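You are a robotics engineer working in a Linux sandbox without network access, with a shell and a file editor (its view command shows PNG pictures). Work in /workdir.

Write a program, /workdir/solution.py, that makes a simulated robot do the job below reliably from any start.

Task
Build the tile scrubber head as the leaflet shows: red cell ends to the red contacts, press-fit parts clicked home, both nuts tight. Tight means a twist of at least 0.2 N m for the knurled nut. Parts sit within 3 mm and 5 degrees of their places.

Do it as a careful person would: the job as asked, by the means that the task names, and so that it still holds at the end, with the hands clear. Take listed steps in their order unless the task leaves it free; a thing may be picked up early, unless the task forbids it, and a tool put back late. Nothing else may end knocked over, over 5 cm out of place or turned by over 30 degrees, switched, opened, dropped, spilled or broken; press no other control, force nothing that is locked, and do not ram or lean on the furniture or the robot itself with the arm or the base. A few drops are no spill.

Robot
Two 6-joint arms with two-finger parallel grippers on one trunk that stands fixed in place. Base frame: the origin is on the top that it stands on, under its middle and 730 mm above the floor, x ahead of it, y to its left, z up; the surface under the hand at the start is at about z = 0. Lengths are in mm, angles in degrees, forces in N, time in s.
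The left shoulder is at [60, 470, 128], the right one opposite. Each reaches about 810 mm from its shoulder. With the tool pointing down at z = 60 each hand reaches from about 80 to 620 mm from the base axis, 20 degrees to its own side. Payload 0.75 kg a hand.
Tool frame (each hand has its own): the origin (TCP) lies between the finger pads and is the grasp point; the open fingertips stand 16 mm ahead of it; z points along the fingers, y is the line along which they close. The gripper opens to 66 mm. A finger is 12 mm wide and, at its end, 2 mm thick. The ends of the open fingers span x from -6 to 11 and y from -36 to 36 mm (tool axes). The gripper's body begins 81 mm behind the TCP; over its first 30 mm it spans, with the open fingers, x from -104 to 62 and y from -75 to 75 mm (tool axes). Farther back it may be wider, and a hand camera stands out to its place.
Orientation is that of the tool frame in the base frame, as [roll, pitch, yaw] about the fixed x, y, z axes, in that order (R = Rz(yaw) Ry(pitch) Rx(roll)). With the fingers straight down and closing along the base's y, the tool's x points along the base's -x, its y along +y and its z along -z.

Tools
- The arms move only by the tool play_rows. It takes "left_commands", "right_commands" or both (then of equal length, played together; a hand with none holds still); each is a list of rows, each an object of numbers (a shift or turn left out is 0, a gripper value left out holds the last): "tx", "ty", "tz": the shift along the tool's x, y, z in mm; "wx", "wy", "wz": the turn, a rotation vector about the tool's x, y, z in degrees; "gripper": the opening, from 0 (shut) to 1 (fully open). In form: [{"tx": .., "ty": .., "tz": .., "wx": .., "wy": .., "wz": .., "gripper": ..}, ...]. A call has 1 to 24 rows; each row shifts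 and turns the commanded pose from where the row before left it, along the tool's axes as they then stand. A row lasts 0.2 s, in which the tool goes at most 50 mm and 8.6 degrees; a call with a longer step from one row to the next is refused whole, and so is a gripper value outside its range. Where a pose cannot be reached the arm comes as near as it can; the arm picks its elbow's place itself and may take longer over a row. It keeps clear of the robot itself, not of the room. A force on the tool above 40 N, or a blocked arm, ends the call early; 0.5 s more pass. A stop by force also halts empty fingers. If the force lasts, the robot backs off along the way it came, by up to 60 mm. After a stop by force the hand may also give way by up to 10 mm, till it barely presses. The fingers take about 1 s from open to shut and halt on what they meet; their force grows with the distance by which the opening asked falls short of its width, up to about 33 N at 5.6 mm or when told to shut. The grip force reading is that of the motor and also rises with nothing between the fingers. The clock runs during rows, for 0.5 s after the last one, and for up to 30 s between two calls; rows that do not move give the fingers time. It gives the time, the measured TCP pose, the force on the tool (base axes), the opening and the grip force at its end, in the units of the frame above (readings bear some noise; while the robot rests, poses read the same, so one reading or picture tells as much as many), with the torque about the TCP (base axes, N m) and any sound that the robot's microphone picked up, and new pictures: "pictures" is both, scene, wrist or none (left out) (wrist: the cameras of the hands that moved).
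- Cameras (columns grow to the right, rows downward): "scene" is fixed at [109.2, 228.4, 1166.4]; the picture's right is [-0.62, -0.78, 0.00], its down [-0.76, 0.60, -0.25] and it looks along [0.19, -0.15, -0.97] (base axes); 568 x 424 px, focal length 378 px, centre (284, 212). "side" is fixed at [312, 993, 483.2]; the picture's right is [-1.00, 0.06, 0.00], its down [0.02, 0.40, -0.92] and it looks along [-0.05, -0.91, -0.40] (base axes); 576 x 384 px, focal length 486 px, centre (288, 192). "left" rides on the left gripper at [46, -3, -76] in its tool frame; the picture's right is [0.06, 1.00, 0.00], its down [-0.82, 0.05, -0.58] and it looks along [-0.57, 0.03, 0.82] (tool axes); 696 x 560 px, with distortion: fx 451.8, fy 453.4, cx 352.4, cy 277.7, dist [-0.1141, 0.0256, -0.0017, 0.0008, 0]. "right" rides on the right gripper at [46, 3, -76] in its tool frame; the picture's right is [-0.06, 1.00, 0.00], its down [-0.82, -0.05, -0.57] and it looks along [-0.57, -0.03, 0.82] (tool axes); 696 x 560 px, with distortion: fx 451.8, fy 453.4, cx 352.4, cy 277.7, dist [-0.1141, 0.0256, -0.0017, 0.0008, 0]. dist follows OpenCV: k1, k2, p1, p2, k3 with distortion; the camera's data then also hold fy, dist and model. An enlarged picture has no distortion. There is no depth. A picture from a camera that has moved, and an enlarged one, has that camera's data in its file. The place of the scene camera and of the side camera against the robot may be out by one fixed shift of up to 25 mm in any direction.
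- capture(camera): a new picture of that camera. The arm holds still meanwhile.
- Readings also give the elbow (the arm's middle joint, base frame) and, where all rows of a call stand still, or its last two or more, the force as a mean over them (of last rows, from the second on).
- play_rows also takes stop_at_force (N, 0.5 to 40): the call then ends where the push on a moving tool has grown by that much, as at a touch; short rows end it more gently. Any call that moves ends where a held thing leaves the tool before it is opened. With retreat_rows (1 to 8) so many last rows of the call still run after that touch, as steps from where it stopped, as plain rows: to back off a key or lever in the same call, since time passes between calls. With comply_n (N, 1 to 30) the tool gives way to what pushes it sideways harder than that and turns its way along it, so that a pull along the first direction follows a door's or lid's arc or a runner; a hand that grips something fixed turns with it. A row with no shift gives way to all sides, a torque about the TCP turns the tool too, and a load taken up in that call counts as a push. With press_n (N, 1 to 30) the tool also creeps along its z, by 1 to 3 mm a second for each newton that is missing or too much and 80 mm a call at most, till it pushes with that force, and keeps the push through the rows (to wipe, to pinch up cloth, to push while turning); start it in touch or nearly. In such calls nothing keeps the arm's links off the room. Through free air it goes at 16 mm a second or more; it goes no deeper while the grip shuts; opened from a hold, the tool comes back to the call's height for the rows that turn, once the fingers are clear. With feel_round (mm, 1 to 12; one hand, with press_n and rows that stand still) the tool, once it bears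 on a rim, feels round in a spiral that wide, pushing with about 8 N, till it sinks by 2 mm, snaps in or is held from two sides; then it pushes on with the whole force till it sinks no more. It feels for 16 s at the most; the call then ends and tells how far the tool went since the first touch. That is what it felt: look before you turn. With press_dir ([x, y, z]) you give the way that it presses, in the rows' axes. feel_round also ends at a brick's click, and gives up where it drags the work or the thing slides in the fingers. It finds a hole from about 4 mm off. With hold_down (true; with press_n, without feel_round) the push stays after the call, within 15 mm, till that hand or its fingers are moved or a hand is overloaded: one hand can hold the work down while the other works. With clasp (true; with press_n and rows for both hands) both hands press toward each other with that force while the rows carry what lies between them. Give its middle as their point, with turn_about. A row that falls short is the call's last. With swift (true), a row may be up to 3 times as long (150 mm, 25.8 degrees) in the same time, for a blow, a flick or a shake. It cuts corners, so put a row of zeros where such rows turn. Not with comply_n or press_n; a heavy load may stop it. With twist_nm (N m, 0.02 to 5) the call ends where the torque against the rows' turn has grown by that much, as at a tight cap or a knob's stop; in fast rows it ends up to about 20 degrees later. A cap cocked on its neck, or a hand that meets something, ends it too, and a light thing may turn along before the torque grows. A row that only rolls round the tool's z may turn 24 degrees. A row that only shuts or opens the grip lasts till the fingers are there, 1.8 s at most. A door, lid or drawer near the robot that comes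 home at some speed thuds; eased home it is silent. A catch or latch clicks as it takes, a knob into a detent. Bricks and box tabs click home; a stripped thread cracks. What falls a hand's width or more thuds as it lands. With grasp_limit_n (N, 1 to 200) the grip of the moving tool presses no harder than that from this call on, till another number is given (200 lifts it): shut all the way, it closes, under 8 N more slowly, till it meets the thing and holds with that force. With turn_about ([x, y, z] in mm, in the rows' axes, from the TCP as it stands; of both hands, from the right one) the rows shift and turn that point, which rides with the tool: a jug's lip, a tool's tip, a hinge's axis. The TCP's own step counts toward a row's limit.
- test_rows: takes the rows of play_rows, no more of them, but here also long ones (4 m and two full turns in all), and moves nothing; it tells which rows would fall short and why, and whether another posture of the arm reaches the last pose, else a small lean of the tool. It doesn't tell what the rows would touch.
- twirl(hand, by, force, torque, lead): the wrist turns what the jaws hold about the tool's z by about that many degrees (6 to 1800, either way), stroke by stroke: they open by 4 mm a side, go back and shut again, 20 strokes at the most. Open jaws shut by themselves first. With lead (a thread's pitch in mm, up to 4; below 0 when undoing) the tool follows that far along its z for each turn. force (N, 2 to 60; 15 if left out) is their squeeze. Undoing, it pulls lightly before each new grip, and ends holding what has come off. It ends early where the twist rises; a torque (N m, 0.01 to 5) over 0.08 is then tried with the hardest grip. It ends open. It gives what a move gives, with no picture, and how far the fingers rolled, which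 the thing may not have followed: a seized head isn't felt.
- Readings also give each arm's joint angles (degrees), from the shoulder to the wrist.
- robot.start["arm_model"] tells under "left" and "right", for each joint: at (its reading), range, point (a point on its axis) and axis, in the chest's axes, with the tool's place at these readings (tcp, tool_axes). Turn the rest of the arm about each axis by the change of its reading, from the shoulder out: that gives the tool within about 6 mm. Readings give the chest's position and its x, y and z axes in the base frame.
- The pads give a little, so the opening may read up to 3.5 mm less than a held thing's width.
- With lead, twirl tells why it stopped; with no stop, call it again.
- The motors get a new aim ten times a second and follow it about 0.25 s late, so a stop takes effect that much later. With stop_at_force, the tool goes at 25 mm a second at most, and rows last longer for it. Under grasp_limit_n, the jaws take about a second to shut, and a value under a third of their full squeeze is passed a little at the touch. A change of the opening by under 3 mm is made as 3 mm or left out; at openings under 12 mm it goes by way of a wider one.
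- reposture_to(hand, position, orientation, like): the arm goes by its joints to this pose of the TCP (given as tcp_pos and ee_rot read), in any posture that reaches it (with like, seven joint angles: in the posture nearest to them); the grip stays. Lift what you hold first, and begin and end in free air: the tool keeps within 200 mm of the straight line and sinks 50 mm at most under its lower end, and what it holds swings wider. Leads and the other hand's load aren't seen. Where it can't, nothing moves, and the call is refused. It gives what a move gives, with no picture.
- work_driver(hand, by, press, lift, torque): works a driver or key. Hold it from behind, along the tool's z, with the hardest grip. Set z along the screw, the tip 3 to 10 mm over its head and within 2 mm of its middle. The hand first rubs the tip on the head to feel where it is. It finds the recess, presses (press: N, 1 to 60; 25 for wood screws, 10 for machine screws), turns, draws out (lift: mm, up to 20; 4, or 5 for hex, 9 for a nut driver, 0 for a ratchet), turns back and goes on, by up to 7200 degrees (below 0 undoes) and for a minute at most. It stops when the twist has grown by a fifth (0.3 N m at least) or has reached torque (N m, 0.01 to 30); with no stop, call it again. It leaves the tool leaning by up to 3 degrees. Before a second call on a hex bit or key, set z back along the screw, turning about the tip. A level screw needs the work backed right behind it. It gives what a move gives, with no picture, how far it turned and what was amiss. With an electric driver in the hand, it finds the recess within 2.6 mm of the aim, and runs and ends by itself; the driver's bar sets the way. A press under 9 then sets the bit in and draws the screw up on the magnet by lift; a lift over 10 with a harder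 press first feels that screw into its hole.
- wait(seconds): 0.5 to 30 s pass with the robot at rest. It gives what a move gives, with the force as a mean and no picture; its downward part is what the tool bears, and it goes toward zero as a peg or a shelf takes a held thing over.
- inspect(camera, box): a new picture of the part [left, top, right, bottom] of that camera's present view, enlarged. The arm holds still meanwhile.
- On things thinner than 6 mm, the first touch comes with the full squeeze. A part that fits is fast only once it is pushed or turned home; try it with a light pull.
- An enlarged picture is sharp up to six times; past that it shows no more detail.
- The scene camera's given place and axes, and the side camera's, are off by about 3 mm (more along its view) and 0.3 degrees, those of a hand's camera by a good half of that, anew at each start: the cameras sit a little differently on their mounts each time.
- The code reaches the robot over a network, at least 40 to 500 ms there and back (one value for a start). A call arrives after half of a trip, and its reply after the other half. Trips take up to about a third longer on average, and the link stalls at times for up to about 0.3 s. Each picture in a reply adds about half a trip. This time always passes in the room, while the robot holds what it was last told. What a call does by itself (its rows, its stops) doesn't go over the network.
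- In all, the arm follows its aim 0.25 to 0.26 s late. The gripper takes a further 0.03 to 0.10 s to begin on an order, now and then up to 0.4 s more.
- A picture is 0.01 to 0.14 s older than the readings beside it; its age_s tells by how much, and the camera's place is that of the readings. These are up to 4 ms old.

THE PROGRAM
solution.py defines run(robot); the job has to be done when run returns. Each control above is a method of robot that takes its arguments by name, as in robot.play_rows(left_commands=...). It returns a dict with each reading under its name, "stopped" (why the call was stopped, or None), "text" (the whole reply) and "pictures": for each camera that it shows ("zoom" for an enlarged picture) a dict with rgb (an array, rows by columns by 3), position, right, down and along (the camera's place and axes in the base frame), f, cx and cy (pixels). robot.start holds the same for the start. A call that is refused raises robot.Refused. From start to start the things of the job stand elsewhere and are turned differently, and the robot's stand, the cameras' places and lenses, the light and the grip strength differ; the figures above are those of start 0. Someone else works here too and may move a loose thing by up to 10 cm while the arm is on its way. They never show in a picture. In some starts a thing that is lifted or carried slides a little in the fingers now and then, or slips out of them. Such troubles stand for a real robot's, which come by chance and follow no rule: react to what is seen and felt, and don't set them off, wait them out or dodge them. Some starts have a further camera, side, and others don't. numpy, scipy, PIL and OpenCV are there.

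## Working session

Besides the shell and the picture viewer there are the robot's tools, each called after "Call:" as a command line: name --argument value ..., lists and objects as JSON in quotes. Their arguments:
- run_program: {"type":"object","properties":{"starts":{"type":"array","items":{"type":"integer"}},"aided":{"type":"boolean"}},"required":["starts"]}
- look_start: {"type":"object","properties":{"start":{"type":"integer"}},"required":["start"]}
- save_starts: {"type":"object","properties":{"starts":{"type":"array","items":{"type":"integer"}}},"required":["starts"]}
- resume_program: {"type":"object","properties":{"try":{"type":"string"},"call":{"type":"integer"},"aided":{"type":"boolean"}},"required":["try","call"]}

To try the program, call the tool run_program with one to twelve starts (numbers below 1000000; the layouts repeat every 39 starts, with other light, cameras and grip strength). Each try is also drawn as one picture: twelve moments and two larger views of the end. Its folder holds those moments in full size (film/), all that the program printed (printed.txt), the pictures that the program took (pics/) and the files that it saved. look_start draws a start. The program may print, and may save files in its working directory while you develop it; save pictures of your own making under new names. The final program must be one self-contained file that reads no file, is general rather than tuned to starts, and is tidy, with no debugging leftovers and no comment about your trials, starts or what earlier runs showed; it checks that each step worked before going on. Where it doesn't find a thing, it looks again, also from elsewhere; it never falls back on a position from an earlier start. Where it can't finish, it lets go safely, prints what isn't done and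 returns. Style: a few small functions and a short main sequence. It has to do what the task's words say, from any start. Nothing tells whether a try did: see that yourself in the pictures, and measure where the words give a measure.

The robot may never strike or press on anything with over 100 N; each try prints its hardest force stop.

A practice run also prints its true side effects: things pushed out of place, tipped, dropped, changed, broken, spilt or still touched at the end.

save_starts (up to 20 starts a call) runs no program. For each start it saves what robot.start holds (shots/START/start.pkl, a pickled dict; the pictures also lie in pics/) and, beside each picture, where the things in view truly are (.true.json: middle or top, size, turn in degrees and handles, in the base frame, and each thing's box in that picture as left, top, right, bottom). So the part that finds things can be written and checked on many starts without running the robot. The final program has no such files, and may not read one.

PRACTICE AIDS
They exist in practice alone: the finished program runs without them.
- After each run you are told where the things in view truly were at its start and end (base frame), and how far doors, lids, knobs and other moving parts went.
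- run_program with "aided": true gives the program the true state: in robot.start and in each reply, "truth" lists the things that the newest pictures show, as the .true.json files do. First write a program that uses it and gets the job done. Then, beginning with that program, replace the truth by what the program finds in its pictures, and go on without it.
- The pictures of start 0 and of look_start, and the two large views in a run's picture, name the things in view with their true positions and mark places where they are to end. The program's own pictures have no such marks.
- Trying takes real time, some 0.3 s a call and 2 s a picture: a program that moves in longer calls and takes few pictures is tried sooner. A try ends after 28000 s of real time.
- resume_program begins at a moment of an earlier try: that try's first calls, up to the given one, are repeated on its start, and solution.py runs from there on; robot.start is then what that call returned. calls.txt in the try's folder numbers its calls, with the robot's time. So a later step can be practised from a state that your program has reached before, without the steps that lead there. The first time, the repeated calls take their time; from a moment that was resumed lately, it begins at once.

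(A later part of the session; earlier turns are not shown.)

```bash
cd /workdir && cat src/g_plan.py src/d_parts.py
```

```text
# ---------------------------------------------------------------- choosing grips

Grips = collections.namedtuple("Grips", "poses widths costs")  # poses of the tool in the part's frame
REGRIP = 7.0
SLANTS = np.array([frame((PAD, 0, TIP - 5 - 0.1 * abs(roll)), rx(roll) @ rz(spin)) @ frame((-PAD, 0, 5 - TIP))
                   for roll in range(-20, 21, 10) for spin in range(-20, 21, 10)])


class Ground:
    """The terrain that a hand has to clear, with a tight and a roomy margin."""

    def __init__(self, terrain):
        self.tight, self.roomy = terrain.grown(2), terrain.grown(6)


@functools.cache
def grips_of(kind):
    """All ways to hold a part by its handles; the cost grows as the pads' hold gets shorter."""
    found = []
    for handle in kind.handles:
        anchors = np.linspace(handle.low + 3.5, handle.high - 3, 2 + (handle.high - handle.low > 12))
        fingers = FINGER_POINTS + np.outer(np.sign(FINGER_POINTS[:, 1]), (0, handle.width / 2 + 1.5, 0))
        for pitch, anchor, depth in itertools.product(np.arange(-180, 180, 7.5), anchors, (2.2, 6)):
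            tool = frame(anchor * UP, ry(180 + pitch)) @ frame((-PAD, 0, depth - TIP))
            x, _, z = apply(inv(tool), np.outer(np.arange(handle.low + 0.25, handle.high, 0.5), UP)).T
            hold = 0.5 * np.sum((z < TIP) & (z > -TIP) & (np.abs(x - PAD) < 5 + 0.18 * (TIP - z)))
            tool = handle.pose @ tool
            if hold > 3.5 and kind.rough.depth_of(apply(tool, fingers)).max() < -0.6:
                shallow = depth < 3 and abs(math.sin(math.radians(pitch))) > 0.3
                found.append((tool, handle.width, handle.cost + 5 * max(0, 1 - hold / 12) ** 2 + shallow))
    return Grips(*map(np.array, zip(*found)))


def slanted(grips):
    """Each grip with each of the slants, for a part that lies where no square grip reaches it."""
    poses = (grips.poses[:, None] @ SLANTS).reshape(-1, 4, 4)
    amiss = norm(norm(SLANTS[:, :3, :3] - np.eye(3)))
    return Grips(poses, np.repeat(grips.widths, len(SLANTS)), (grips.costs[:, None] + 12 * amiss).ravel())


def posture_costs(arm, tools):
    """How awkward each tool pose is for the arm; infinite outside its joints' ranges."""
    joints = arm.solve(tools)
    crowding = np.maximum(0, 1 - np.minimum(joints - LOWEST, HIGHEST - joints) / 15)
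    skyward = np.maximum(0, tools[..., 2, :3] @ arm.mount[:3, 2] + 0.6)
    costs = 2 * (crowding ** 2).sum(axis=-1) + (joints[..., 3] / 50) ** 2 + 3 * skyward + (tools[..., 2, 1] / 0.3) ** 2
    return np.where((crowding < 1).all(axis=-1), costs, np.inf)


def grip_costs(arm, kind, placings, grips, ground, seat=None, slack=0.0):
    """For each placing (they differ in yaw and place only) and each grip: the least cost, and the spin that has it."""
    local = kind.spins[:, None] @ grips.poses
    first, widths = placings[0] @ local, np.broadcast_to(grips.widths, local.shape[:2])
    usable = (first[..., 2, 2] < -0.46) & (np.abs(first[..., 2, 1]) < 0.36)
    own = Terrain([(kind.rough, placings[0])]).grown(2)
    usable[usable] = np.minimum(headroom(own, first[usable], FINGER_POINTS, widths[usable] + 12),
                                headroom(own, first[usable], BODY_POINTS)) > 0.7 - slack
    tools = placings[:, None] @ local[usable]
    tilts = np.degrees(np.arccos(np.minimum(-tools[..., 2, 2], 1)))
    costs = (posture_costs(arm, tools) + posture_costs(arm, frame(UP * (seat.depth + 14 if seat else 30)) @ tools)) / 2 + (tilts / 30) ** 2
    if seat:
        costs += (tilts / 30) ** 2 + (np.maximum(0, tilts - (5 if kind is NUT else 25)) / 8) ** 2
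    reached = np.isfinite(costs)
    tools, openings = tools[reached], np.broadcast_to(widths[usable] + (5 if seat else 10), costs.shape)[reached]
    height = np.minimum(headroom(ground.tight, tools, FINGER_POINTS, openings), headroom(ground.roomy, tools, BODY_POINTS))
    cramped = headroom(ground.roomy, tools, FINGER_POINTS, openings) < np.minimum(height - 1, 2)
    costs[reached] += np.where(height > 0.7 - slack, 1.5 * cramped + 0.8 * np.maximum(0, 2.5 - height), np.inf)
    table = np.full((len(placings), *usable.shape), np.inf)
    table[:, usable] = costs
    return table.min(axis=1), table.argmin(axis=1)


class Route:
    """The cheapest way for a part to its seat: straight there, or by setting it down and taking it anew."""

    def __init__(self, seat, grounds, spot):
        self.seat, self.kind, self.grounds, self.spot = seat, seat.kind, grounds, spot
        self.grips = grips_of(self.kind)
        self.final = {arm: self.costs(arm, seat.pose[None], seat=seat)[0][0] for arm in grounds}

    def costs(self, arm, placings, grips=None, **options):
        return grip_costs(arm, self.kind, placings, grips or self.grips, self.grounds[arm], **options)

    def stages(self):
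        """For each of the part's rests, its placings at the free spot."""
        stages = [posed(self.kind, self.spot, self.kind.headings(rest, 30)) for rest in self.kind.rests]
        for placings in stages:
            placings[:, 2, 3] += self.spot[2] - apply(placings[0], self.kind.corners)[:, 2].min()
        return stages

    def onward(self):
        """The cost that remains with each grip of each arm, and from each placing at the free spot."""
        tables = {arm: np.vstack([self.costs(arm, placings)[0] for placings in self.stages]) for arm in self.grounds}
        held = self.final
        for _ in range(3):
            lying = REGRIP + np.min([tables[arm] + self.grips.costs + held[arm] for arm in tables], axis=(0, 2))
            held = {arm: np.minimum(self.final[arm], (tables[arm] + lying[:, None]).min(axis=0)) for arm in tables}
        return held, lying

    def pick(self, pose, favourite=None, loyalty=3.0):
        """Cost, arm, tool pose and width of the best grip on a part at this pose; of a favourite (arm, tool pose), the arm counts so much."""
        def best(grips, remaining, slack=0.0):
            options = []
            for arm in self.grounds:
                (costs,), (spins,) = self.costs(arm, pose[None], grips, slack=slack)
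                tools = pose @ self.kind.spins[spins] @ grips.poses
                total = costs + grips.costs + np.repeat(remaining[arm], len(costs) // len(remaining[arm]))
                if favourite:
                    total += loyalty * (arm is not favourite[0]) + np.minimum(norm(norm(tools[:, :3, :3] - favourite[1][:3, :3])), 1)
                options.append((total.min(), arm, tools[total.argmin()], grips.widths[total.argmin()]))
            return min(options, key=lambda option: option[0])

        choice = best(self.grips, self.final)
        if choice[0] > REGRIP + 5:
            choice = best(self.grips, self.onward[0])
        return choice if np.isfinite(choice[0]) else best(slanted(self.grips), self.onward[0], 1.0)

    def place(self, arm):
        """Where the part in this hand goes next, and whether that is its seat."""
        grip = Grips(inv(arm.hold)[None], np.array([arm.width + 1]), None)
        (cost,), (spin,) = self.costs(arm, self.seat.pose[None], grip, seat=self.seat, slack=4.0)
        if cost[0] > REGRIP + 4:
            costs, spins = (np.concatenate(column)[:, 0] for column in zip(*(self.costs(arm, p, grip, slack=2.5) for p in self.stages)))
            costs = costs + self.onward[1]
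            if costs.min() < cost[0]:
                return np.vstack(self.stages)[costs.argmin()] @ self.kind.spins[spins[costs.argmin()]], False
        if not np.isfinite(cost[0]):
            raise Setback("there is no way to set the part down as it is held")
        return self.seat.pose @ self.kind.spins[spin[0]], True
# ---------------------------------------------------------------- the parts, in the housing's frame
# The world's origin is the middle of the housing's underside, on the board's top.

TABLE, DECK = -17.0, 27.2
RIM, BOSS = DECK + 31.45, DECK + 15.1
SOLE, SHAFT_TOP, THREAD = RIM + 0.4, BOSS + 50, 6.0
IDLER_PINS, DRIVE_PINS, STUDS = [(0, 18), (0, -18)], [(0, 60), (0, -60)], [(-56, 0), (56, 0)]
CRADLES, WELL, FUSE_SOCKET, MODULE_SOCKET = [(-43, 55), (-43, -55)], (26.9, 18), (44, 78.05), (44, -55)


def box(*spans):
    return list(itertools.product(*spans))


def housing_shape():
    shape, inside = Shape(2.5), rectangle((137.8, 231.9))
    shape.outline(inside, RIM).outline(inside, DECK).ring(14.1, DECK, WELL)
    shape.solid(box((-69, 69), (-116, 116), (0, DECK))).solid(np.vstack([circle(13, x, (29.5, 0), 12)[:, ::-1] for x in (73, 107.5)]))
    for k in (-1, 1):
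        shape.line([k * 72.8, -110, RIM], [k * 72.8, 110, RIM]).line([-64, k * 119.8, RIM], [64, k * 119.8, RIM])
        shape.solid(box((k * 68.9, k * 72.8), (-119.8, 119.8), (0, RIM)))
        shape.solid(box((-72.8, 72.8), (k * 115.95, k * 119.8), (0, RIM)))
    for at in IDLER_PINS + DRIVE_PINS:
        shape.turned([(6.26, DECK, 1), (6.26, BOSS, 1), (2.88, BOSS, 1), (2.88, BOSS + 11.8, 0), (1.84, BOSS + 13, 1)], at)
    for at in STUDS:
        shape.turned([(6.95, DECK, 1), (6.95, RIM + 0.4, 1), (3.1, RIM + 0.4, 1), (3.1, RIM + 16.1, 0), (2, RIM + 17.3, 1)], at)
    for x, y in CRADLES:
        shape.block((10.55, 50.9), DECK, DECK + 2.4, (x, y), foot=0)
        for k in (-1, 1):
            shape.block((15.6, 3.75), DECK, DECK + 16.6, (x, y + k * 35.2))
            for across in (-10.9, 10.9):
                shape.block((2.7, 5.5), DECK, DECK + 12.95, (x + across, y + k * 24))
    for at, outer, inner in ((FUSE_SOCKET, (17.75, 23.7), (10.4, 16.75)), (MODULE_SOCKET, (25.7, 37.7), (18.45, 30.8))):
        shape.block(outer, DECK, DECK + 9.25, at).outline(rectangle(inner, at), DECK + 9.25)
    return shape


def plug_shape(body, foot):
    sole = rectangle(np.subtract(foot, 3.6))
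    shape = Shape(1.0).block(body, 10, 26).block(foot, 1.8, 9.99).outline(sole, 0, 0.5)
    return shape.solid(np.vstack([np.c_[sole, np.zeros(4)], np.c_[rectangle(foot), np.full(4, 1.8)]]))


def gear_shapes(teeth, root, tip, z0, z1, hub, bore=0.0, mouth=0.0):
    """The shape with its teeth, a rough one with a smooth rim, and one with only the edges that stay as it spins."""
    middle = (root + tip) / 2
    rough = Shape(1.5).turned([(middle, z0, 1), (middle, z1, 1)])
    shapes = Shape(1.0).gear(teeth, root, tip, z0, z1), rough, Shape(1.5).solid(rough.solids[0])
    for shape in shapes:
        shape.turned(hub)
        if bore:
            shape.ring(bore, max(z1, hub[-1][1]) + 0.01).ring(mouth, -0.01)
    return shapes


def ring_shape():
    shape = Shape(2.5).ring(54.4, 0).ring(54.4, 8.5, weight=0.5).ring(20.55, 8.51).ring(20.55, 0)
    shape.ring(31.9, 29, weight=0.4).ring(53.9, 29, weight=0.4)
    return shape.hoop(20.55, 54.4, 0, 8.5).hoop(32.2, 53.6, 8.5, 28.8)


def plate_shape():
    shape = Shape(2.5).block((146, 240), 0, 4, foot=0.3).block((26.4, 5.9), 4, 23, foot=0.7)
    for at in DRIVE_PINS:
        shape.turned([(11.9, 4, 0.5), (11.9, 6.6, 1)], at).ring(7.15, 6.61, at)
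    for at in STUDS:
        shape.ring(4.1, 4.01, at)
    return shape


def attitudes(most_tilt, step, spins):
    """Rotations that cover all directions of an axis up to a tilt, with these spins about the axis."""
    found = []
    for tilt in np.arange(0, most_tilt + 1, step):
        count = max(1, round(360 / step * math.sin(math.radians(tilt))))
        found += [rz(360 * k / count) @ ry(tilt) @ rz(spin) for k in range(count) for spin in spins]
    return np.array(found)


# A stretch, from low to high along the z of its pose in the part, that fingers can hold from both sides of its y.
Handle = collections.namedtuple("Handle", "width low high cost pose", defaults=(0, np.eye(4)))
CROSSWISE, ENDWISE = frame(rotation=rz(90)), frame(13 * UP, rx(90) @ ry(90))


class Kind:
    """A sort of part. Its rests are the (tilt, spin) in which it can lie on a flat top, the likeliest first."""

    def __init__(self, name, shapes, colours, handles, rests, teeth=0, boxy=False):
        self.name, self.colours, self.handles, self.teeth, self.boxy = name, colours, handles, teeth, boxy
        self.shape, self.rough, self.core = shapes if teeth else [shapes] * 3
        points = np.vstack([self.shape.edges[:, :3], *self.shape.solids])
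        self.corners = points[ConvexHull(points, qhull_options="C-0.05").vertices]
        self.middle = np.array([0, 0, points[:, 2].max() / 2])
        self.radius = norm(points - self.middle).max()
        self.skin = np.vstack([self.corners, self.rough.edges[::2, :3]])
        self.spins = np.array([frame(rotation=rz(spin)) for spin in range(0, 360, 180 if boxy else 15)])
        self.rests = [ry(tilt) @ rz(spin) for tilt, spin in rests]
        self.attitudes = attitudes(135 if rests[0] == LIES else 180 if len(rests) > 1 else 45, 22.5 if boxy else 15, np.arange(8) * 22.5 if boxy else [0])

    def headings(self, rest, step):
        """All the ways, step degrees apart, in which the part can point while it lies in this rest."""
        span = 360 if abs(rest[2, 2]) < 0.99 else 180 if self.boxy else 1
        return np.array([rz(yaw) @ rest for yaw in np.arange(0, span, step)])

    def flipped(self, pose, width=0.0):
        """The pose, turned end for end about the handle that is nearest to this width."""
        handle = min(self.handles, key=lambda handle: abs(handle.width - width))
        return pose @ handle.pose @ frame((handle.low + handle.high) * UP, rx(180)) @ inv(handle.pose)


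STANDS, LIES, HEADS = (0, 0), (90, 0), (180, 0)
HOUSING = housing_shape()
FUSE = Kind("fuse", plug_shape((19.8, 13.8), (15.8, 9.5)), dict(yellow=1),
            [Handle(14, 10, 26), Handle(20, 10, 26, 0.8, CROSSWISE), Handle(26, -6, 6, 2, ENDWISE)], [STANDS, (90, 90), LIES, HEADS], boxy=True)
MODULE = Kind("control module", plug_shape((33.8, 21.8), (29.7, 17.6)), dict(green=1),
              [Handle(22, 10, 26), Handle(34, 10, 26, 0.8, CROSSWISE), Handle(26, -6, 6, 2, ENDWISE)], [STANDS, (90, 90), LIES, HEADS], boxy=True)
MOTOR = Kind("motor", Shape(1.0).turned([(11.9, 0, 0.5), (14, 2, 0.5), (14, 31.1, 1), (13.7, 31.1, 0), (13.7, 32.9, 0.5),
                                         (13.4, 33.9, 0.5), (2, 33.9, 0.5), (2, 45, 1)]),
             dict(dark=1, grey=1, white=1, table=0, board=-0.7, teal=-0.5), [Handle(28, 2, 32)], [STANDS, LIES])
CELL = Kind("cell", Shape(1.0).turned([(8.15, 0, 0.5), (9, 1, 0.5), (9, 52.9, 1), (9, 64.4, 0.5), (8.15, 65.4, 0.5)]),
            dict(blue=1, red=1), [Handle(18, 26.2, 39.2)], [LIES])
RED_END = np.array(box((-3, 0, 3), (-3, 0, 3), (56, 59, 62)))
IDLER = Kind("idler gear", gear_shapes(24, 17.1, 19.3, 0, 7.2, [(8.05, 7.2, 0.5), (8.05, 14.9, 1)], 3.28, 4.24), dict(white=1, grey=0.6, dark=0.3),
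             [Handle(16, 7.2, 14.9), Handle(35, 0, 7.2, 0.8)], [STANDS, LIES, HEADS], teeth=24)
PINION = Kind("pinion", gear_shapes(12, 8.15, 9.95, 0, 8.3, [(6.45, 8.3, 0.5), (6.45, 16.1, 1)], 2.3, 3), dict(yellow=1),
              [Handle(16.6, 0, 8.3), Handle(12.9, 8.3, 16.1, 2)], [STANDS, LIES, HEADS], teeth=12)
DRIVE = Kind("drive gear", gear_shapes(32, 23.25, 25.33, 0, 7, [(6.17, 7, 0.5), (6.17, 48.1, 0.7), (4.3, 50.1, 0.7)]), dict(orange=1),
             [Handle(12.3, 7, 48)], [STANDS, (114, 0)], teeth=32)
PLATE = Kind("sole plate", plate_shape(), dict(grey=1), [Handle(6, 4, 23)], [STANDS], boxy=True)
BUSHES = Shape().turned([(14, 0, 0), (14, 7, 0)], DRIVE_PINS[0]).turned([(14, 0, 0), (14, 7, 0)], DRIVE_PINS[1])
BUSHES.solid(box((-15, 15), (-5, 5), (0, 24)))
NUT = Kind("knurled nut", gear_shapes(20, 12.7, 13.45, 4.1, 14.1, [(7.6, 0, 1), (7.6, 4.1, 0.5)], 3.3, 4.4), dict(yellow=1),
           [Handle(25.8, 4.1, 14)], [STANDS, LIES, HEADS], teeth=20)
DISC = Kind("driving disc", Shape(2.5).turned([(54.3, 0, 0.5), (54.3, 5, 1), (19.6, 5, 0.7), (19.6, 16, 1)]).ring(6.75, 16.01),
            dict(dark=1), [Handle(39.5, 5, 16)], [STANDS])
RING = Kind("brush ring", ring_shape(), dict(white=1, yellow=1, grey=1, dark=0), [Handle(22, 8.5, 29, 0, frame((0, y, 0))) for y in (-42.9, 42.9)], [STANDS])
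LOCK = Kind("brush lock", Shape(1.5).turned([(26, 0, 1), (26, 1.8, 1), (10.5, 1.8, 0.5), (10.5, 14.2, 0.5), (9.25, 16, 0.5)]),
            dict(red=1), [Handle(21, 1.8, 14.2)], [STANDS, HEADS])


class Seat:
    """A part's pose in the assembly, its way in from the mouth, the play there, how high it may seem when home, and whether it clicks."""

    def __init__(self, kind, pose, depth, play=1.2, slack=3, clicks=False):
        self.kind, self.pose, self.depth, self.play, self.slack, self.clicks = kind, pose, depth, play, slack, clicks
        self.part, self.tries = None, 0


def seats_of(kind, places, z, mouth, rotation=np.eye(3), **fit):
    return [Seat(kind, frame((*place, z), rotation), mouth - z, **fit) for place in places]


def leaflet_steps(red_sides):
    """All seats in the leaflet's order; red_sides tells for each cell holder on which side (y) its red contact is."""
    cells = [Seat(CELL, frame((x, y - 32.7 * end, DECK + 11.6), rx(-90 * end)), 14.2, clicks=True) for (x, y), end in zip(CRADLES, red_sides)]
    return [*seats_of(FUSE, [FUSE_SOCKET], DECK, DECK + 9.25, rz(90), clicks=True),
            *seats_of(MODULE, [MODULE_SOCKET], DECK, DECK + 9.25, rz(90), clicks=True),
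            *seats_of(MOTOR, [WELL], DECK - 20, DECK),
            *cells,
            *seats_of(IDLER, IDLER_PINS, BOSS, BOSS + 13),
            *seats_of(PINION, [WELL], BOSS, DECK + 25, play=0.8, clicks=True),
            *seats_of(DRIVE, DRIVE_PINS, BOSS, BOSS + 13),
            *seats_of(PLATE, [(0, 0)], SOLE, SHAFT_TOP, play=1.8, slack=6),
            *seats_of(NUT, STUDS, SOLE + 4 + THREAD, RIM + 17.3),
            *seats_of(DISC, DRIVE_PINS, SOLE + 6.6, SHAFT_TOP),
            *seats_of(RING, DRIVE_PINS, SOLE + 11.6, SOLE + 22.6, play=0.9, slack=5.5),
            *seats_of(LOCK, DRIVE_PINS, SOLE + 22.6, SHAFT_TOP, clicks=True)]
```

```bash
cd /workdir && cat src/e_find.py; cat dev/hooks.py
```

```text
# ---------------------------------------------------------------- heights, and finding parts

class Terrain:
    """The height of everything over the table, on a grid of millimetres."""
    CORNER, CELLS = np.array([-520, -700]), np.array([880, 1400])

    def __init__(self, pieces, under=None):
        self.heights = np.full(self.CELLS, TABLE, np.float32) if under is None else under.heights.copy()
        for shape, pose in pieces:
            planes, starts = shape.planes
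            for solid, faces in zip(shape.solids, np.split(planes, starts[1:])):
                normals = faces[:, :3] @ pose[:3, :3].T
                self.raise_to(apply(pose, solid), normals, faces[:, 3] - normals @ pose[:3, 3])

    def raise_to(self, corners, normals, offsets):
        low, high = self.cells(corners.min(axis=0)), self.cells(corners.max(axis=0)) + 1
        x, y = np.ogrid[low[0]:high[0], low[1]:high[1]]
        top, bottom = np.full(high - low, np.inf), np.full(high - low, -np.inf)
        for (a, b, c), offset in zip(normals, offsets):
            z = -(a * (x + self.CORNER[0]) + b * (y + self.CORNER[1]) + offset) / (c if abs(c) > 1e-4 else 1e-4)
            top, bottom = (np.minimum(top, z), bottom) if c > -1e-4 else (top, np.maximum(bottom, z))
        patch = self.heights[low[0]:high[0], low[1]:high[1]]
        np.maximum(patch, top, out=patch, where=top >= bottom, casting="unsafe")

    def cells(self, points):
        return np.clip(points[..., :2] - self.CORNER + 0.5, 0, self.CELLS - 1).astype(np.int32)

    def grown(self, margin):
        wider = Terrain([], self)
        wider.heights = cv2.dilate(self.heights, cv2.getStructuringElement(cv2.MORPH_ELLIPSE, (2 * margin + 1,) * 2))
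        return wider

    def clearance(self, points):
        """The least height over the terrain in each set of points."""
        cells = self.cells(points)
        return (points[..., 2] - self.heights[cells[..., 0], cells[..., 1]]).min(axis=-1)

    def levels(self, point, radius):
        """The heights that are common round a point, the commonest first."""
        cells = self.cells(point + np.vstack([circle(radius * share, 0, (0, 0), 12) for share in (0.3, 0.7, 1.0)]))
        return [level for level, count in collections.Counter(self.heights[tuple(cells.T)].round()).most_common(3) if count > 1]


def grounded(view, kind, poses, terrain=None, level=0.0):
    """The poses, slid along the line of sight till the part touches the terrain, or else the level."""
    poses = poses.copy()
    corners = kind.corners @ poses[:, :3, :3].swapaxes(1, 2)
    sight = poses[:, :3, 3] + poses[:, :3, :3] @ kind.middle - view.pose[:3, 3]
    for _ in range(2):
        points = corners + poses[:, None, :3, 3]
        height = np.clip(terrain.clearance(points) if terrain else points[..., 2].min(axis=1) - level, -40, 40)
        poses[:, :3, 3] -= sight * (height / np.minimum(sight[:, 2], -0.3 * norm(sight)))[:, None]
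    return poses


def support(kind, pose, terrain):
    """The height of the terrain under a part's core."""
    middle = apply(pose, kind.middle)
    return -float(terrain.clearance((middle + 0.7 * (apply(pose, kind.skin) - middle)) * (1, 1, 0)))


def matched(kind, pose, like):
    """The same placing of a part, spun about its axis till it is most like another pose."""
    local = pose[:3, :3].T @ like[:3, :3]
    spin = math.degrees(math.atan2(local[1, 0] - local[0, 1], local[0, 0] + local[1, 1]))
    return pose @ frame(rotation=rz(180 * round(spin / 180) if kind.boxy else spin))


def posed(kind, middle, rotations):
    poses = np.tile(np.eye(4), (len(rotations), 1, 1))
    poses[:, :3, :3], poses[:, :3, 3] = rotations, middle - rotations @ kind.middle
    return poses


def cover(view, kind, like, poses, reach):
    """Shifts each pose by up to reach (mm) to where its outline best covers the part's colours; gives covers and poses."""
    middle = apply(poses[0], kind.middle)
    scale, inner = view.scale_at(middle), 24
    outer = inner + math.ceil(16 * reach / kind.radius)
    half = round(outer / 16 * kind.radius * scale)
    zoom, centre = outer / half, view.pixels(middle).round()
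    crop = cv2.warpAffine(like, np.c_[np.eye(2), half - centre], (2 * half, 2 * half), flags=cv2.INTER_NEAREST)
    patch = cv2.resize(crop, (2 * outer, 2 * outer), interpolation=cv2.INTER_AREA)
    outlines = [(view.pixels(solid @ poses[:, :3, :3].swapaxes(1, 2) + poses[:, None, :3, 3]) - centre + 0.5) * zoom + inner - 0.5
                for solid in kind.rough.solids]
    covers, poses = np.zeros(len(poses)), poses.copy()
    for index, pose in enumerate(poses):
        template = np.zeros((2 * inner, 2 * inner), np.float32)
        for outline in outlines:
            fill(template, outline[index], 1)
        _, best, _, place = cv2.minMaxLoc(cv2.matchTemplate(patch, template, cv2.TM_CCORR))
        covers[index] = best / (math.pi * 16 ** 2)
        pose[:3, 3] += view.pose[:3, :2] @ (np.array(place) + inner - outer) / zoom / scale
    return covers, poses


def polish(view, kind, pose, stiffness):
    """The fit of a part's full shape, teeth and all, from a pose that is nearly right."""
    if kind is CELL:
        pose = max(pose, kind.flipped(pose), key=lambda way: view.colour_at(apply(way, RED_END), "red"))
    reaches = np.maximum(view.scale_at(pose[:3, 3]) * np.array([1.2, 0.8, 0.6, 0.5, 0.4]), 2)
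    starts = [pose @ frame(rotation=rz(90 * k / kind.teeth)) for k in range(4)] if kind.teeth else [pose]
    best = max((refine(view, kind.shape, start, start, stiffness, reaches[:2]) for start in starts), key=lambda fit: fit.evidence)
    return refine(view, kind.shape, best.pose, best.pose, stiffness, reaches[2:])


def rated(view, kind, like, fits):
    """The fits, the best first; their merit joins what the edges and the colours tell."""
    covers, _ = cover(view, kind, like, np.array([fit.pose for fit in fits]), 1.0)
    for fit, share in zip(fits, covers):
        fit.merit = fit.evidence / (2 * math.pi * kind.radius) + share + fit.score
    return sorted(fits, key=lambda fit: -fit.merit)


def track(view, kind, like, poses, reach, stiffness, tries=3):
    """The best fit of a part within reach (mm) of one of these poses, led by its edges."""
    scale = view.scale_at(apply(poses[0], kind.middle))
    stride, count = 2 + (scale > 2) + (reach * scale > 45), math.ceil(tries / len(poses))
    places = [(score, shifted(pose, view.pose[:3, :2] @ shift / scale))
              for pose in poses for score, shift in best_shifts(view, kind.rough, pose, int(reach * scale), stride, count)]
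    starts = [poses[0], *(pose for _, pose in sorted(places, key=lambda place: -place[0])[:tries])]
    reaches, unlike = np.maximum(min(kind.radius, 30) * scale * np.array([0.16, 0.11, 0.08]), 2.5), []
    for fit in rated(view, kind, like, [refine(view, kind.rough, pose, pose, stiffness, reaches) for pose in starts]):
        if all(norm(gap(other, matched(kind, fit.pose, other)) / (2, 2, 4, 8, 8, 8)) > 1 for other in unlike):
            unlike.append(fit.pose)
    return rated(view, kind, like, [polish(view, kind, pose, stiffness) for pose in unlike[:5]])[0]


def search(view, kind, like, poses, reach, stiffness, tries):
    """The best fit of a part within reach (mm) of one of these poses, led first by its colours."""
    covers, poses = cover(view, kind, like, poses, reach)
    return track(view, kind, like, poses[np.argsort(-covers)[:8 * tries]], 2 + 0.12 * kind.radius, stiffness, tries)


def seeds(view, kind, like, scale):
    """Pixels where the part's colours gather in a sharp spot of its size, the clearest first."""
    step = max(1, int(kind.radius * scale / 6))
    own, sharp = (cv2.resize(layer, None, fx=1 / step, fy=1 / step, interpolation=cv2.INTER_AREA) for layer in (like.clip(0), view.sharp))
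    sigma = 0.45 * kind.radius * scale / step
    spots = cv2.GaussianBlur(own, (0, 0), sigma) - cv2.GaussianBlur(own, (0, 0), 2.2 * sigma)
    y, x = np.nonzero((spots == cv2.dilate(spots, np.ones((5, 5)))) & (spots > 0.08))
    clearness = spots * np.minimum(cv2.GaussianBlur(sharp, (0, 0), 1.5 * sigma) * kind.radius * scale, 3)
    return (np.c_[x, y][np.argsort(-clearness[y, x])] + 0.5) * step - 0.5


def recognise(view, kind, like, point, terrain, method=search):
    """The best fit of a loose part at a point: in one of its rests, unless it clearly leans."""
    def fit_of(rotations, tilt, tries, handicap, **ground):
        poses = grounded(view, kind, posed(kind, point, rotations), **ground)
        fit = method(view, kind, like, poses, 0.5 * kind.radius, firmness((6, 6, 3), (tilt, tilt, 10)), tries)
        lowest = apply(fit.pose, kind.corners)
        astray = lowest[:, 2].min() - ground["level"] if "level" in ground else terrain.clearance(lowest)
        fit.merit -= handicap + 0.05 * max(0, abs(astray) - 4 - 0.01 * view.pose[2, 3])
        fit.merit -= 0.35 * ("level" in ground and abs(support(kind, fit.pose, terrain) - ground["level"]) > 2)
        return fit

    levels = terrain.levels(point, kind.radius + 6)
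    fits = [fit_of(kind.headings(rest, min(15, 600 / kind.radius)), 0.4, 4, 0.07 * (index > 0), level=level)
            for index, rest in enumerate(kind.rests) for level in levels]
    if kind.radius < 100:
        fits.append(fit_of(kind.attitudes, 10, 14, 0.12 if len(levels) > 1 else 0.35, terrain=terrain))
    return max(fits, key=lambda fit: fit.merit)


def locate(view, kind, terrain, wanted, around, ignored, most=3):
    """Fits of a loose part at those spots of its colours, outside the ignored pixels, for which wanted(point) holds; the best first."""
    like, fits = np.where(ignored, np.float32(-1), view.likeness(kind.colours)), []
    spots = seeds(view, kind, like, view.scale_at(around))
    for point in filter(wanted, view.on_plane(spots, around[2]) if len(spots) else []):
        explained = any(fit.merit > 0.9 and norm(apply(fit.pose, kind.middle) - point) < 1.1 * kind.radius for fit in fits)
        if len(fits) < most and not explained:
            fits.append(recognise(view, kind, like, point, terrain))
    return sorted(fits, key=lambda fit: -fit.merit)


def resting(kind, pose, terrain):
    """The pose as it is if the part lies flat in one of its rests, or None if it leans."""
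    up, middle = pose[2, :3], apply(pose, kind.middle)
    for rest in kind.rests:
        across = rest[2, :2] * np.sign(rest[2, :2] @ up[:2]) if kind.boxy else unit(up[:2]) * norm(rest[2, :2])
        own = np.r_[across, rest[2, 2]]
        if own @ up > math.cos(math.radians(1.5 + 60 / kind.radius)):
            flat = posed(kind, middle, (turn(np.degrees(np.cross(pose[:3, :3] @ own, UP))) @ pose[:3, :3])[None])[0]
            drop = support(kind, flat, terrain) - apply(flat, kind.corners)[:, 2].min()
            return shifted(flat, drop * UP) if abs(drop) < 7 else None

# ======== development hooks
import pickle,time,traceback
np.set_printoptions(precision=1,suppress=True,linewidth=200)
WALL=[];CALLS=[];EVENTS=[];LINES=[];NOW=[0.0];BENCH=[None];SCENES=[]
def say(*a): LINES.append('%4d %6.1f '%(len(CALLS),NOW[0])+' '.join(str(x) for x in a))
class Rec:
    def __init__(s,r): s.r=r;s.start=r.start;s.Refused=r.Refused
    def __getattr__(s,name):
        def call(**k):
            try: r=getattr(s.r,name)(**k)
            except s.Refused as e: say('REFUSED',name,str(e)[:300]);raise
            NOW[0]=r.get('time',NOW[0]);WALL.append(time.time())
            rec={a:b for a,b in r.items() if a!='pictures'};rec['pictures']={c:{a:b for a,b in p.items() if a!='rgb'} for c,p in (r.get('pictures') or {}).items()}
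            CALLS.append((name,k,rec))
            if r.get('stopped'): say('STOPPED',r['stopped'][:90])
            if 'out of reach' in r['text']: say('REACH')
            if r.get('heard'): say('HEARD',r['heard'])
            return r
        return call
def wrap(owner,name,after=None,before=None):
    f=owner[name] if isinstance(owner,dict) else getattr(owner,name)
    def g(*a,**k):
        c=before(*a,**k) if before else None
        try: r=f(*a,**k)
        except Exception as e:
            if not getattr(e,'said',0):
                say('SETBACK in',name,str(e)[:90]);e.said=1
                if not isinstance(e,Setback): say('ERROR',traceback.format_exc()[-900:])
            raise
        if after: after(r,c,*a,**k)
        return r
    if isinstance(owner,dict): owner[name]=g
    else: setattr(owner,name,g)
G=globals();LASTFIT=[None];LASTVIEW=[None]
def ev(tag,arm,view,items,**k):
    EVENTS.append(dict(tag=tag,call=view.call,hand=arm.hand,pose=view.pose.copy(),tool=arm.tool(),width=arm.width,board=view.board,items=[(n,p.copy()) for n,p in items],
      fitted=[(p.kind.name,p.pose.copy()) for p in BENCH[0].fitted],errors=arm.errors.copy(),spread=arm.spread.copy(),joints=arm.joints,origin=arm.origin,**k))
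def _hv(v,c,b,a): v.call=len(CALLS);LASTVIEW[0]=v
wrap(Bench,'hand_view',_hv)
def _sv(v,c,b,points):
    cv2.imwrite('scene_%d.png'%len(CALLS),v.rgb[:,:,::-1]);SCENES.append(dict(call=len(CALLS),f=v.focal[0],cx=v.centre[0]+.5,cy=v.centre[1]+.5,pose=v.pose.copy(),board=v.board))
wrap(Bench,'scene_view',_sv)
wrap(Arm,'learn',lambda r,c,a,fit,*x:LASTFIT.__setitem__(0,fit))
def _reg(r,c,b,a,v,w=None): say('  register',r,'s%.2f e%.0f'%(LASTFIT[0].score,LASTFIT[0].evidence) if r else '',gap(c,a.tool()));ev('register',a,v,[],ok=r,prior=c,load=a.load and (a.load.kind.name,a.tool()@a.hold))
wrap(Bench,'register',_reg,lambda b,a,v,w=None:a.tool())
FITS=[];REFS=[]
for n in ('track','recognise'): wrap(G,n,lambda r,c,*a,**k:FITS.append(r))
wrap(G,'polish',lambda r,c,*a,**k:REFS.append(r))
REF=[];wrap(G,'refine',lambda r,c,*a,**k:(REF.append(r),REF.__delitem__(slice(0,-4))))
def _watch(r,c,b,a):
    f=max(REF[-3:],key=lambda f:f.evidence);say('  watch s%.2f e%.0f'%(f.score,f.evidence),gap(c,a.tool()@a.hold));SCENES[-1].update(prior=c,fit=f.pose,tool=a.tool())
wrap(Bench,'watch',_watch,lambda b,a:a.tool()@a.hold)
def _sight(r,c,b,a,p,thorough):
    f=max(FITS,key=lambda f:f.merit+(f.score>SEEN));say('  sight',p.kind.name,r,'T' if thorough else '','m%.2f s%.2f'%(f.merit,f.score),'tilt %.0f'%tilt_of(p.pose),p.middle,'moved',p.middle-apply(c[0],p.kind.middle),'turned %.0f'%(tilt_of(p.pose)-tilt_of(c[0])),'arm',gap(c[1],a.tool()))
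    ev('sight',a,LASTVIEW[0],[(p.kind.name,p.pose)],ok=r,prior=c[0],thorough=thorough,loose=[(q.kind.name,q.pose.copy()) for q in b.loose if q is not p])
wrap(Bench,'sight',_sight,lambda b,a,p,thorough:(p.pose.copy(),a.tool(),FITS.clear()))
def _hold(f,c,a,v,*x):
    P=a.tool()@a.hold;say('  hold s%.2f e%.0f'%(f.score,f.evidence),'slid',gap(c,a.hold),'at',P[:3,3],'ax',P[:2,2]*57.3,'F',np.array(a.reply.get(a.hand+'_contact_force')),'w%.1f'%a.width)
    ev('hold',a,v,[(a.load.kind.name,P)],prior=a.tool()@c,score=f.score)
wrap(G,'check_hold',_hold,lambda a,*x:a.hold.copy())
wrap(G,'check_way_round',lambda r,c,a,v:len(a.load.kind.rests)>1 and say('  flipped e%.0f'%REFS[-1].evidence,'FLIP' if c[:3,2]@a.hold[:3,2]<0 else ''),lambda a,v:a.hold.copy())
wrap(G,'approach',lambda r,c,b,p,route:say(' grip',r[0].hand,'w%.0f tooltilt %.0f'%(r[2],180-tilt_of(r[1])),'q',r[0].solve(r[1]).round()))
wrap(Route,'place',lambda r,c,route,a:say(' place','SEAT' if r[1] else 'STAGE tilt %.0f'%tilt_of(r[0]),'tooltilt %.0f'%(180-tilt_of(r[0]@inv(a.hold))),'q',a.solve(r[0]@inv(a.hold)).round()))
wrap(Arm,'stroke',lambda r,c,a,goal,point=(0,0,TIP),*x,**k:say('  stroke from',c,'to',apply(a.tool()-goal,point),gap(goal,a.tool())[3:]),lambda a,goal,point=(0,0,TIP),*x,**k:apply(a.tool()-goal,point))
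wrap(Arm,'dip',lambda r,c,a,depth,push,*x:say('  dip %.1f push %d'%(depth,push),'went',a.tool()[:3,3]-c),lambda a,*x:a.tool()[:3,3])
wrap(Arm,'let_go',lambda r,c,a,o,rise:say('  let go',o and round(o),'w%.1f'%a.width))
wrap(Arm,'roll',lambda r,c,a,j,o,angle,*x,**k:say('  roll %.0f'%angle,np.array(x),'aim',apply(a.tool(j),(0,0,TIP)),'J6 %.1f'%a.joints[5],'tip',apply(a.tool(),(0,0,TIP)),'w%.1f'%a.width,'M',a.reply.get(a.hand+'_moment'),'F',a.reply.get(a.hand+'_contact_force'),a.reply.get(a.hand+'_finger_force')))
wrap(G,'wiggle',lambda r,c,*x:say('  wiggle'))
wrap(G,'line_up',lambda r,c,*x:say(' lined up h %.1f'%r))
wrap(G,'measure',lambda r,c,*x:say('  off',r))
wrap(Arm,'set_fingers',lambda r,c,a,o:say('  fingers %.0f -> %.1f'%(o,a.width),'tip',apply(a.tool(),(PAD,0,TIP))))
def _seen(p,c,b,a,seat,*x):
    f=max(REFS,key=lambda f:f.evidence);say('  SEEN' if p else '  UNSEEN','s%.2f e%.0f'%(f.score,f.evidence),gap(seat.pose,matched(seat.kind,f.pose,seat.pose)));ev('seated',a,LASTVIEW[0],[(seat.kind.name,f.pose)],seat=seat.pose)
wrap(G,'seen_at',_seen,lambda *a:REFS.clear())
wrap(G,'fit_part',None,lambda b,seat:say('PART',b.seats.index(seat),seat.kind.name,'cpu %.0f'%time.process_time()))
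def _survey(r,c,b):
    say('survey origin',b.origin,'missing',[k.name for g in KIN for k in b.missing(g)],'inside',[p.kind.name for p in b.loose if p.in_housing],'scene moved',c is not None and gap(np.eye(4),c@inv(b.scene_pose)))
    SCENES[-1].update(pose=b.scene_pose,loose=[(p.kind.name,p.pose.copy()) for p in b.loose],fitted=[(p.kind.name,p.pose.copy()) for p in b.fitted])
wrap(Bench,'survey',_survey,lambda b:b.scene_pose)
wrap(Bench,'overlook',lambda r,c,b,p,d:say('overlook',p,d,r.hand))
for n in ('pick','set_down','put_back','recover','enter','press_home','insert','bring','screw_down','tighten','sight_nut','lift','withdraw'): wrap(G,n)
wrap(Bench,'calibrate');wrap(Bench,'find')
def _init(r,c,b,robot): BENCH[0]=b
wrap(Bench,'__init__',_init)
_persist=persist;START=[None]
def dump():
    open('trace.txt','w').write('\n'.join(LINES)+'\n')
def persist(bench,step,*d,**k):
    if step is fit_part and PLAN.get(START[0]) is not None and bench.seats.index(d[0]) not in PLAN[START[0]]: return True
    ok=_persist(bench,step,*d,tries=TRIES);dump()
    if not ok: say('GAVE UP')
    if not ok and step is fit_part and KEEP_GOING and bench.seats.index(d[0]) not in (8,9,10):
        return _persist(bench,lambda b:recover(b,False),tries=2)
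    return ok
_run=run
def run(robot):
    key=np.r_[robot.start['left_tcp_pos'],robot.start['right_tcp_pos'],robot.start['pictures']['scene']['position']]
    START[0]=next((s for s,k in KEYS.items() if norm(key-k)<.3),None)
    try: _run(Rec(robot))
    except Exception: say(traceback.format_exc());print(traceback.format_exc()[-600:])
    finally:
        say('END cpu %.0f wall %.0f'%(time.process_time(),WALL[-1]-WALL[0]),[a.lags.round(2).tolist() for a in BENCH[0].arms]);dump()
        pickle.dump(dict(wall=WALL,calls=CALLS,events=EVENTS,scenes=SCENES,truth=robot.start.get('truth'),mounts={a.hand:a.mount for a in BENCH[0].arms}),open('log.pkl','wb'))
```

```bash
cd /workdir && cat src/c_view.py | head -130; ls runs/014_start15 runs/014_start15/pics | head -30; ls runs/014_start13 runs/014_start13/pics | head -40
```

```text
# ---------------------------------------------------------------- pictures and model fits

TONES = np.array([[0.33, 0.33, 0.33], [1.3, -1.3, 0.0], [0.55, 0.55, -1.1]], np.float32)
PALETTE = {  # lightness, redness and yellowness, against the board's
    "board": [(0, 0, 0), (-0.6, 0.02, 0.05), (-0.3, 0.2, 0.05)],
    "table": [(0.1, -0.1, -0.21), (-0.25, -0.09, -0.18), (-0.7, -0.07, -0.14)],
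    "grey": [(0.1, -0.24, -0.42), (-0.1, -0.24, -0.42)],
    "dark": [(-0.35, -0.22, -0.39), (-0.7, -0.22, -0.39), (-1.2, -0.17, -0.3)],
    "white": [(0.15, -0.18, -0.3), (0.45, -0.19, -0.31), (0.5, -0.23, -0.4)],
    "yellow": [(0, 0.05, 0.55), (-0.1, 0.03, 1.0), (-0.7, 0.08, 0.55), (0.4, -0.05, 0.45)],
    "orange": [(-0.2, 0.54, 0.74), (-0.5, 0.62, 1.1), (0.1, 0.38, 0.4)],
    "red": [(-0.42, 1.09, 0.24), (0, 0.6, -0.05)],
    "green": [(-0.45, -1.1, -0.24), (-0.1, -0.8, -0.25)],
    "blue": [(-0.1, -0.65, -1.05), (0.3, -0.4, -0.75)],
    "teal": [(-0.2, -1.03, -0.76), (-0.8, -0.85, -0.6)],
}
TONE_STEP, TONE_CELLS = np.array([0.08, 0.025, 0.025], np.float32), np.array([41, 121, 121])


@functools.cache
def colour_table():
    """The index of the nearest palette colour for each cell of tones."""
    names = np.array([index for index, tones in enumerate(PALETTE.values()) for _ in tones], np.uint8)
    cells = (np.moveaxis(np.indices(TONE_CELLS), 0, -1) - TONE_CELLS // 2) * TONE_STEP
    weights = [0.3, 1, 1]
    return names[cKDTree(np.vstack(list(PALETTE.values())) * weights).query(cells * weights)[1]]


class View:
    """One picture with its camera's pose, the board's tone in that camera, and what stands in the way."""

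    def __init__(self, picture, pose=None, screens=(), board=None):
        self.rgb, self.screens, self.board = picture["rgb"], list(screens), board
        self.pose = camera_pose(picture) if pose is None else pose
        self.focal = np.array([picture["f"], picture.get("fy", picture["f"])])
        self.centre = np.array([picture["cx"], picture["cy"]]) - 0.5
        self.distortion = np.array(picture.get("dist", np.zeros(5)), float)
        self.size = np.array(self.rgb.shape[1::-1])
        self.tones = np.log(cv2.GaussianBlur(self.rgb.astype(np.float32), (0, 0), 0.9) + 14) @ TONES.T
        self.slopes = [cv2.Sobel(self.tones, cv2.CV_32F, x, 1 - x, scale=1 / 8) for x in (1, 0)]
        self.grain = float(np.median(norm(self.slopes[0][::4, ::4])))
        self._blurred = {}

    def move(self, correction):
        """Moves the camera, and the screens that ride with it."""
        self.pose = correction @ self.pose
        self.screens = [(shape, correction @ pose, margin) for shape, pose, margin in self.screens]

    def blurred(self, stride):
        """The slopes, spread so far that a search with this stride misses no edge."""
        if stride not in self._blurred:
            sigma = 0.5 * stride
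            self._blurred[stride] = [cv2.GaussianBlur(s, (0, 0), sigma) * math.sqrt(1 + sigma) for s in self.slopes]
        return self._blurred[stride]

    def tones_at(self, points):
        x, y = np.moveaxis(np.clip(self.pixels(points).round(), 0, self.size - 1).astype(int), -1, 0)
        return self.tones[y, x]

    def commonest_tone(self, points):
        """The commonest warm tone at these points."""
        tones = self.tones_at(points[self.shows(points)])
        kin = (norm((tones[:, None] - tones)[..., 1:]) < 0.05) & (tones[:, 2] > 0.15)
        return np.median(tones[kin[kin.sum(axis=1).argmax()]], axis=0)

    def colours(self):
        """Each pixel's index in the palette."""
        cells = np.clip((self.tones - self.board) / TONE_STEP + TONE_CELLS / 2, 0, TONE_CELLS - 1).astype(np.int16)
        return colour_table()[cells[..., 0], cells[..., 1], cells[..., 2]]

    def sharp(self):
        """1 where a pixel lies on a clear edge."""
        return np.float32(np.hypot(*(norm(slope) for slope in self.slopes)) > 0.02 + 3 * self.grain)

    def likeness(self, colours):
        """Each pixel's value in a table of colours, -1 for other colours and 0 where the view is blocked."""
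        return np.array([colours.get(name, -1) for name in PALETTE], np.float32)[self.colours] * ~self.covered(self.screens)

    def covered(self, pieces):
        """The pixels that these placed shapes take up."""
        mask = np.zeros(self.rgb.shape[:2], np.uint8)
        for shape, pose, *_ in pieces:
            for solid in shape.solids:
                fill(mask, self.pixels(apply(pose, solid)), 1)
        return mask > 0

    def colour_at(self, points, name):
        """How many more of these points are seen in this colour than in others."""
        x, y = self.pixels(points[self.shows(points)]).round().astype(int).T
        return np.where(self.colours[y, x] == list(PALETTE).index(name), 1, -1).sum()

    def pixels(self, points):
        local = apply(inv(self.pose), points)
        flat = local[..., :2] / np.maximum(local[..., 2:], 5.0)
        x, y = flat[..., 0], flat[..., 1]
        k1, k2, p1, p2, _ = self.distortion
        square = np.minimum(x * x + y * y, 2.0)
        skew = np.stack([2 * p1 * x * y + p2 * (square + 2 * x * x), p1 * (square + 2 * y * y) + 2 * p2 * x * y], -1)
        return (flat * (1 + k1 * square + k2 * square ** 2)[..., None] + skew) * self.focal + self.centre

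    def on_plane(self, pixels, z):
        """Where the rays through these pixels meet the level plane at height z."""
        flat = cv2.undistortPoints(((np.reshape(pixels, (-1, 1, 2)) - self.centre) / self.focal), np.eye(3), self.distortion)
        rays = np.c_[flat[:, 0], np.ones(len(flat))] @ self.pose[:3, :3].T
        return self.pose[:3, 3] + rays * ((z - self.pose[2, 3]) / np.minimum(rays[:, 2], -0.05))[:, None]

    def scale_at(self, point):
        """Pixels for one millimetre at this point."""
        return self.focal[0] / max((point - self.pose[:3, 3]) @ self.pose[:3, 2], 20.0)

    def shows(self, points, border=4):
        pixels = self.pixels(points)
        inside = ((pixels > border) & (pixels < self.size - 1 - border)).all(axis=1)
        for shape, pose, margin in self.screens:
            back = inv(pose)
            inside[inside] = ~shape.hides(apply(back, self.pose[:3, 3]), apply(back, points[inside]), margin)
        return inside

    def visible_edges(self, shape, pose):
        """Indices, and point, tangent and weight, of the shape's edge samples that the camera sees."""
        eye = apply(inv(pose), self.pose[:3, 3])
        edges = shape.candidates(eye)
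        endwise = np.abs((unit(eye - edges[:, :3]) * edges[:, 3:6]).sum(1)) > 0.94
        index = np.flatnonzero((edges[:, 6] > 0) & ~endwise)
        index = index[self.shows(apply(pose, edges[index, :3]))]
        index = index[~shape.hides(eye, edges[index, :3])]
        return index, edges[index]

runs/014_start15:
calls.txt
film
film.png
log.pkl
pics
printed.txt
scene_15.png
scene_28.png
scene_42.png
scene_55.png
scene_68.png
solution.py
trace.txt

runs/014_start15/pics:
000_left.json
000_left.png
000_right.json
000_right.png
000_scene.json
000_scene.png
000_side.json
000_side.png
004_scene.json
004_scene.png
005_zoom.json
005_zoom.png
006_zoom.json
006_zoom.png
runs/014_start13:
calls.txt
film
film.png
pics
printed.txt
scene_15.png
solution.py

runs/014_start13/pics:
000_left.json
000_left.png
000_right.json
000_right.png
000_scene.json
000_scene.png
000_side.json
000_side.png
004_scene.json
004_scene.png
005_zoom.json
005_zoom.png
006_zoom.json
006_zoom.png
007_zoom.json
007_zoom.png
008_zoom.json
008_zoom.png
009_zoom.json
009_zoom.png
010_zoom.json
010_zoom.png
011_zoom.json
011_zoom.png
012_zoom.json
012_zoom.png
014_zoom.json
014_zoom.png
015_zoom.json
015_zoom.png
```

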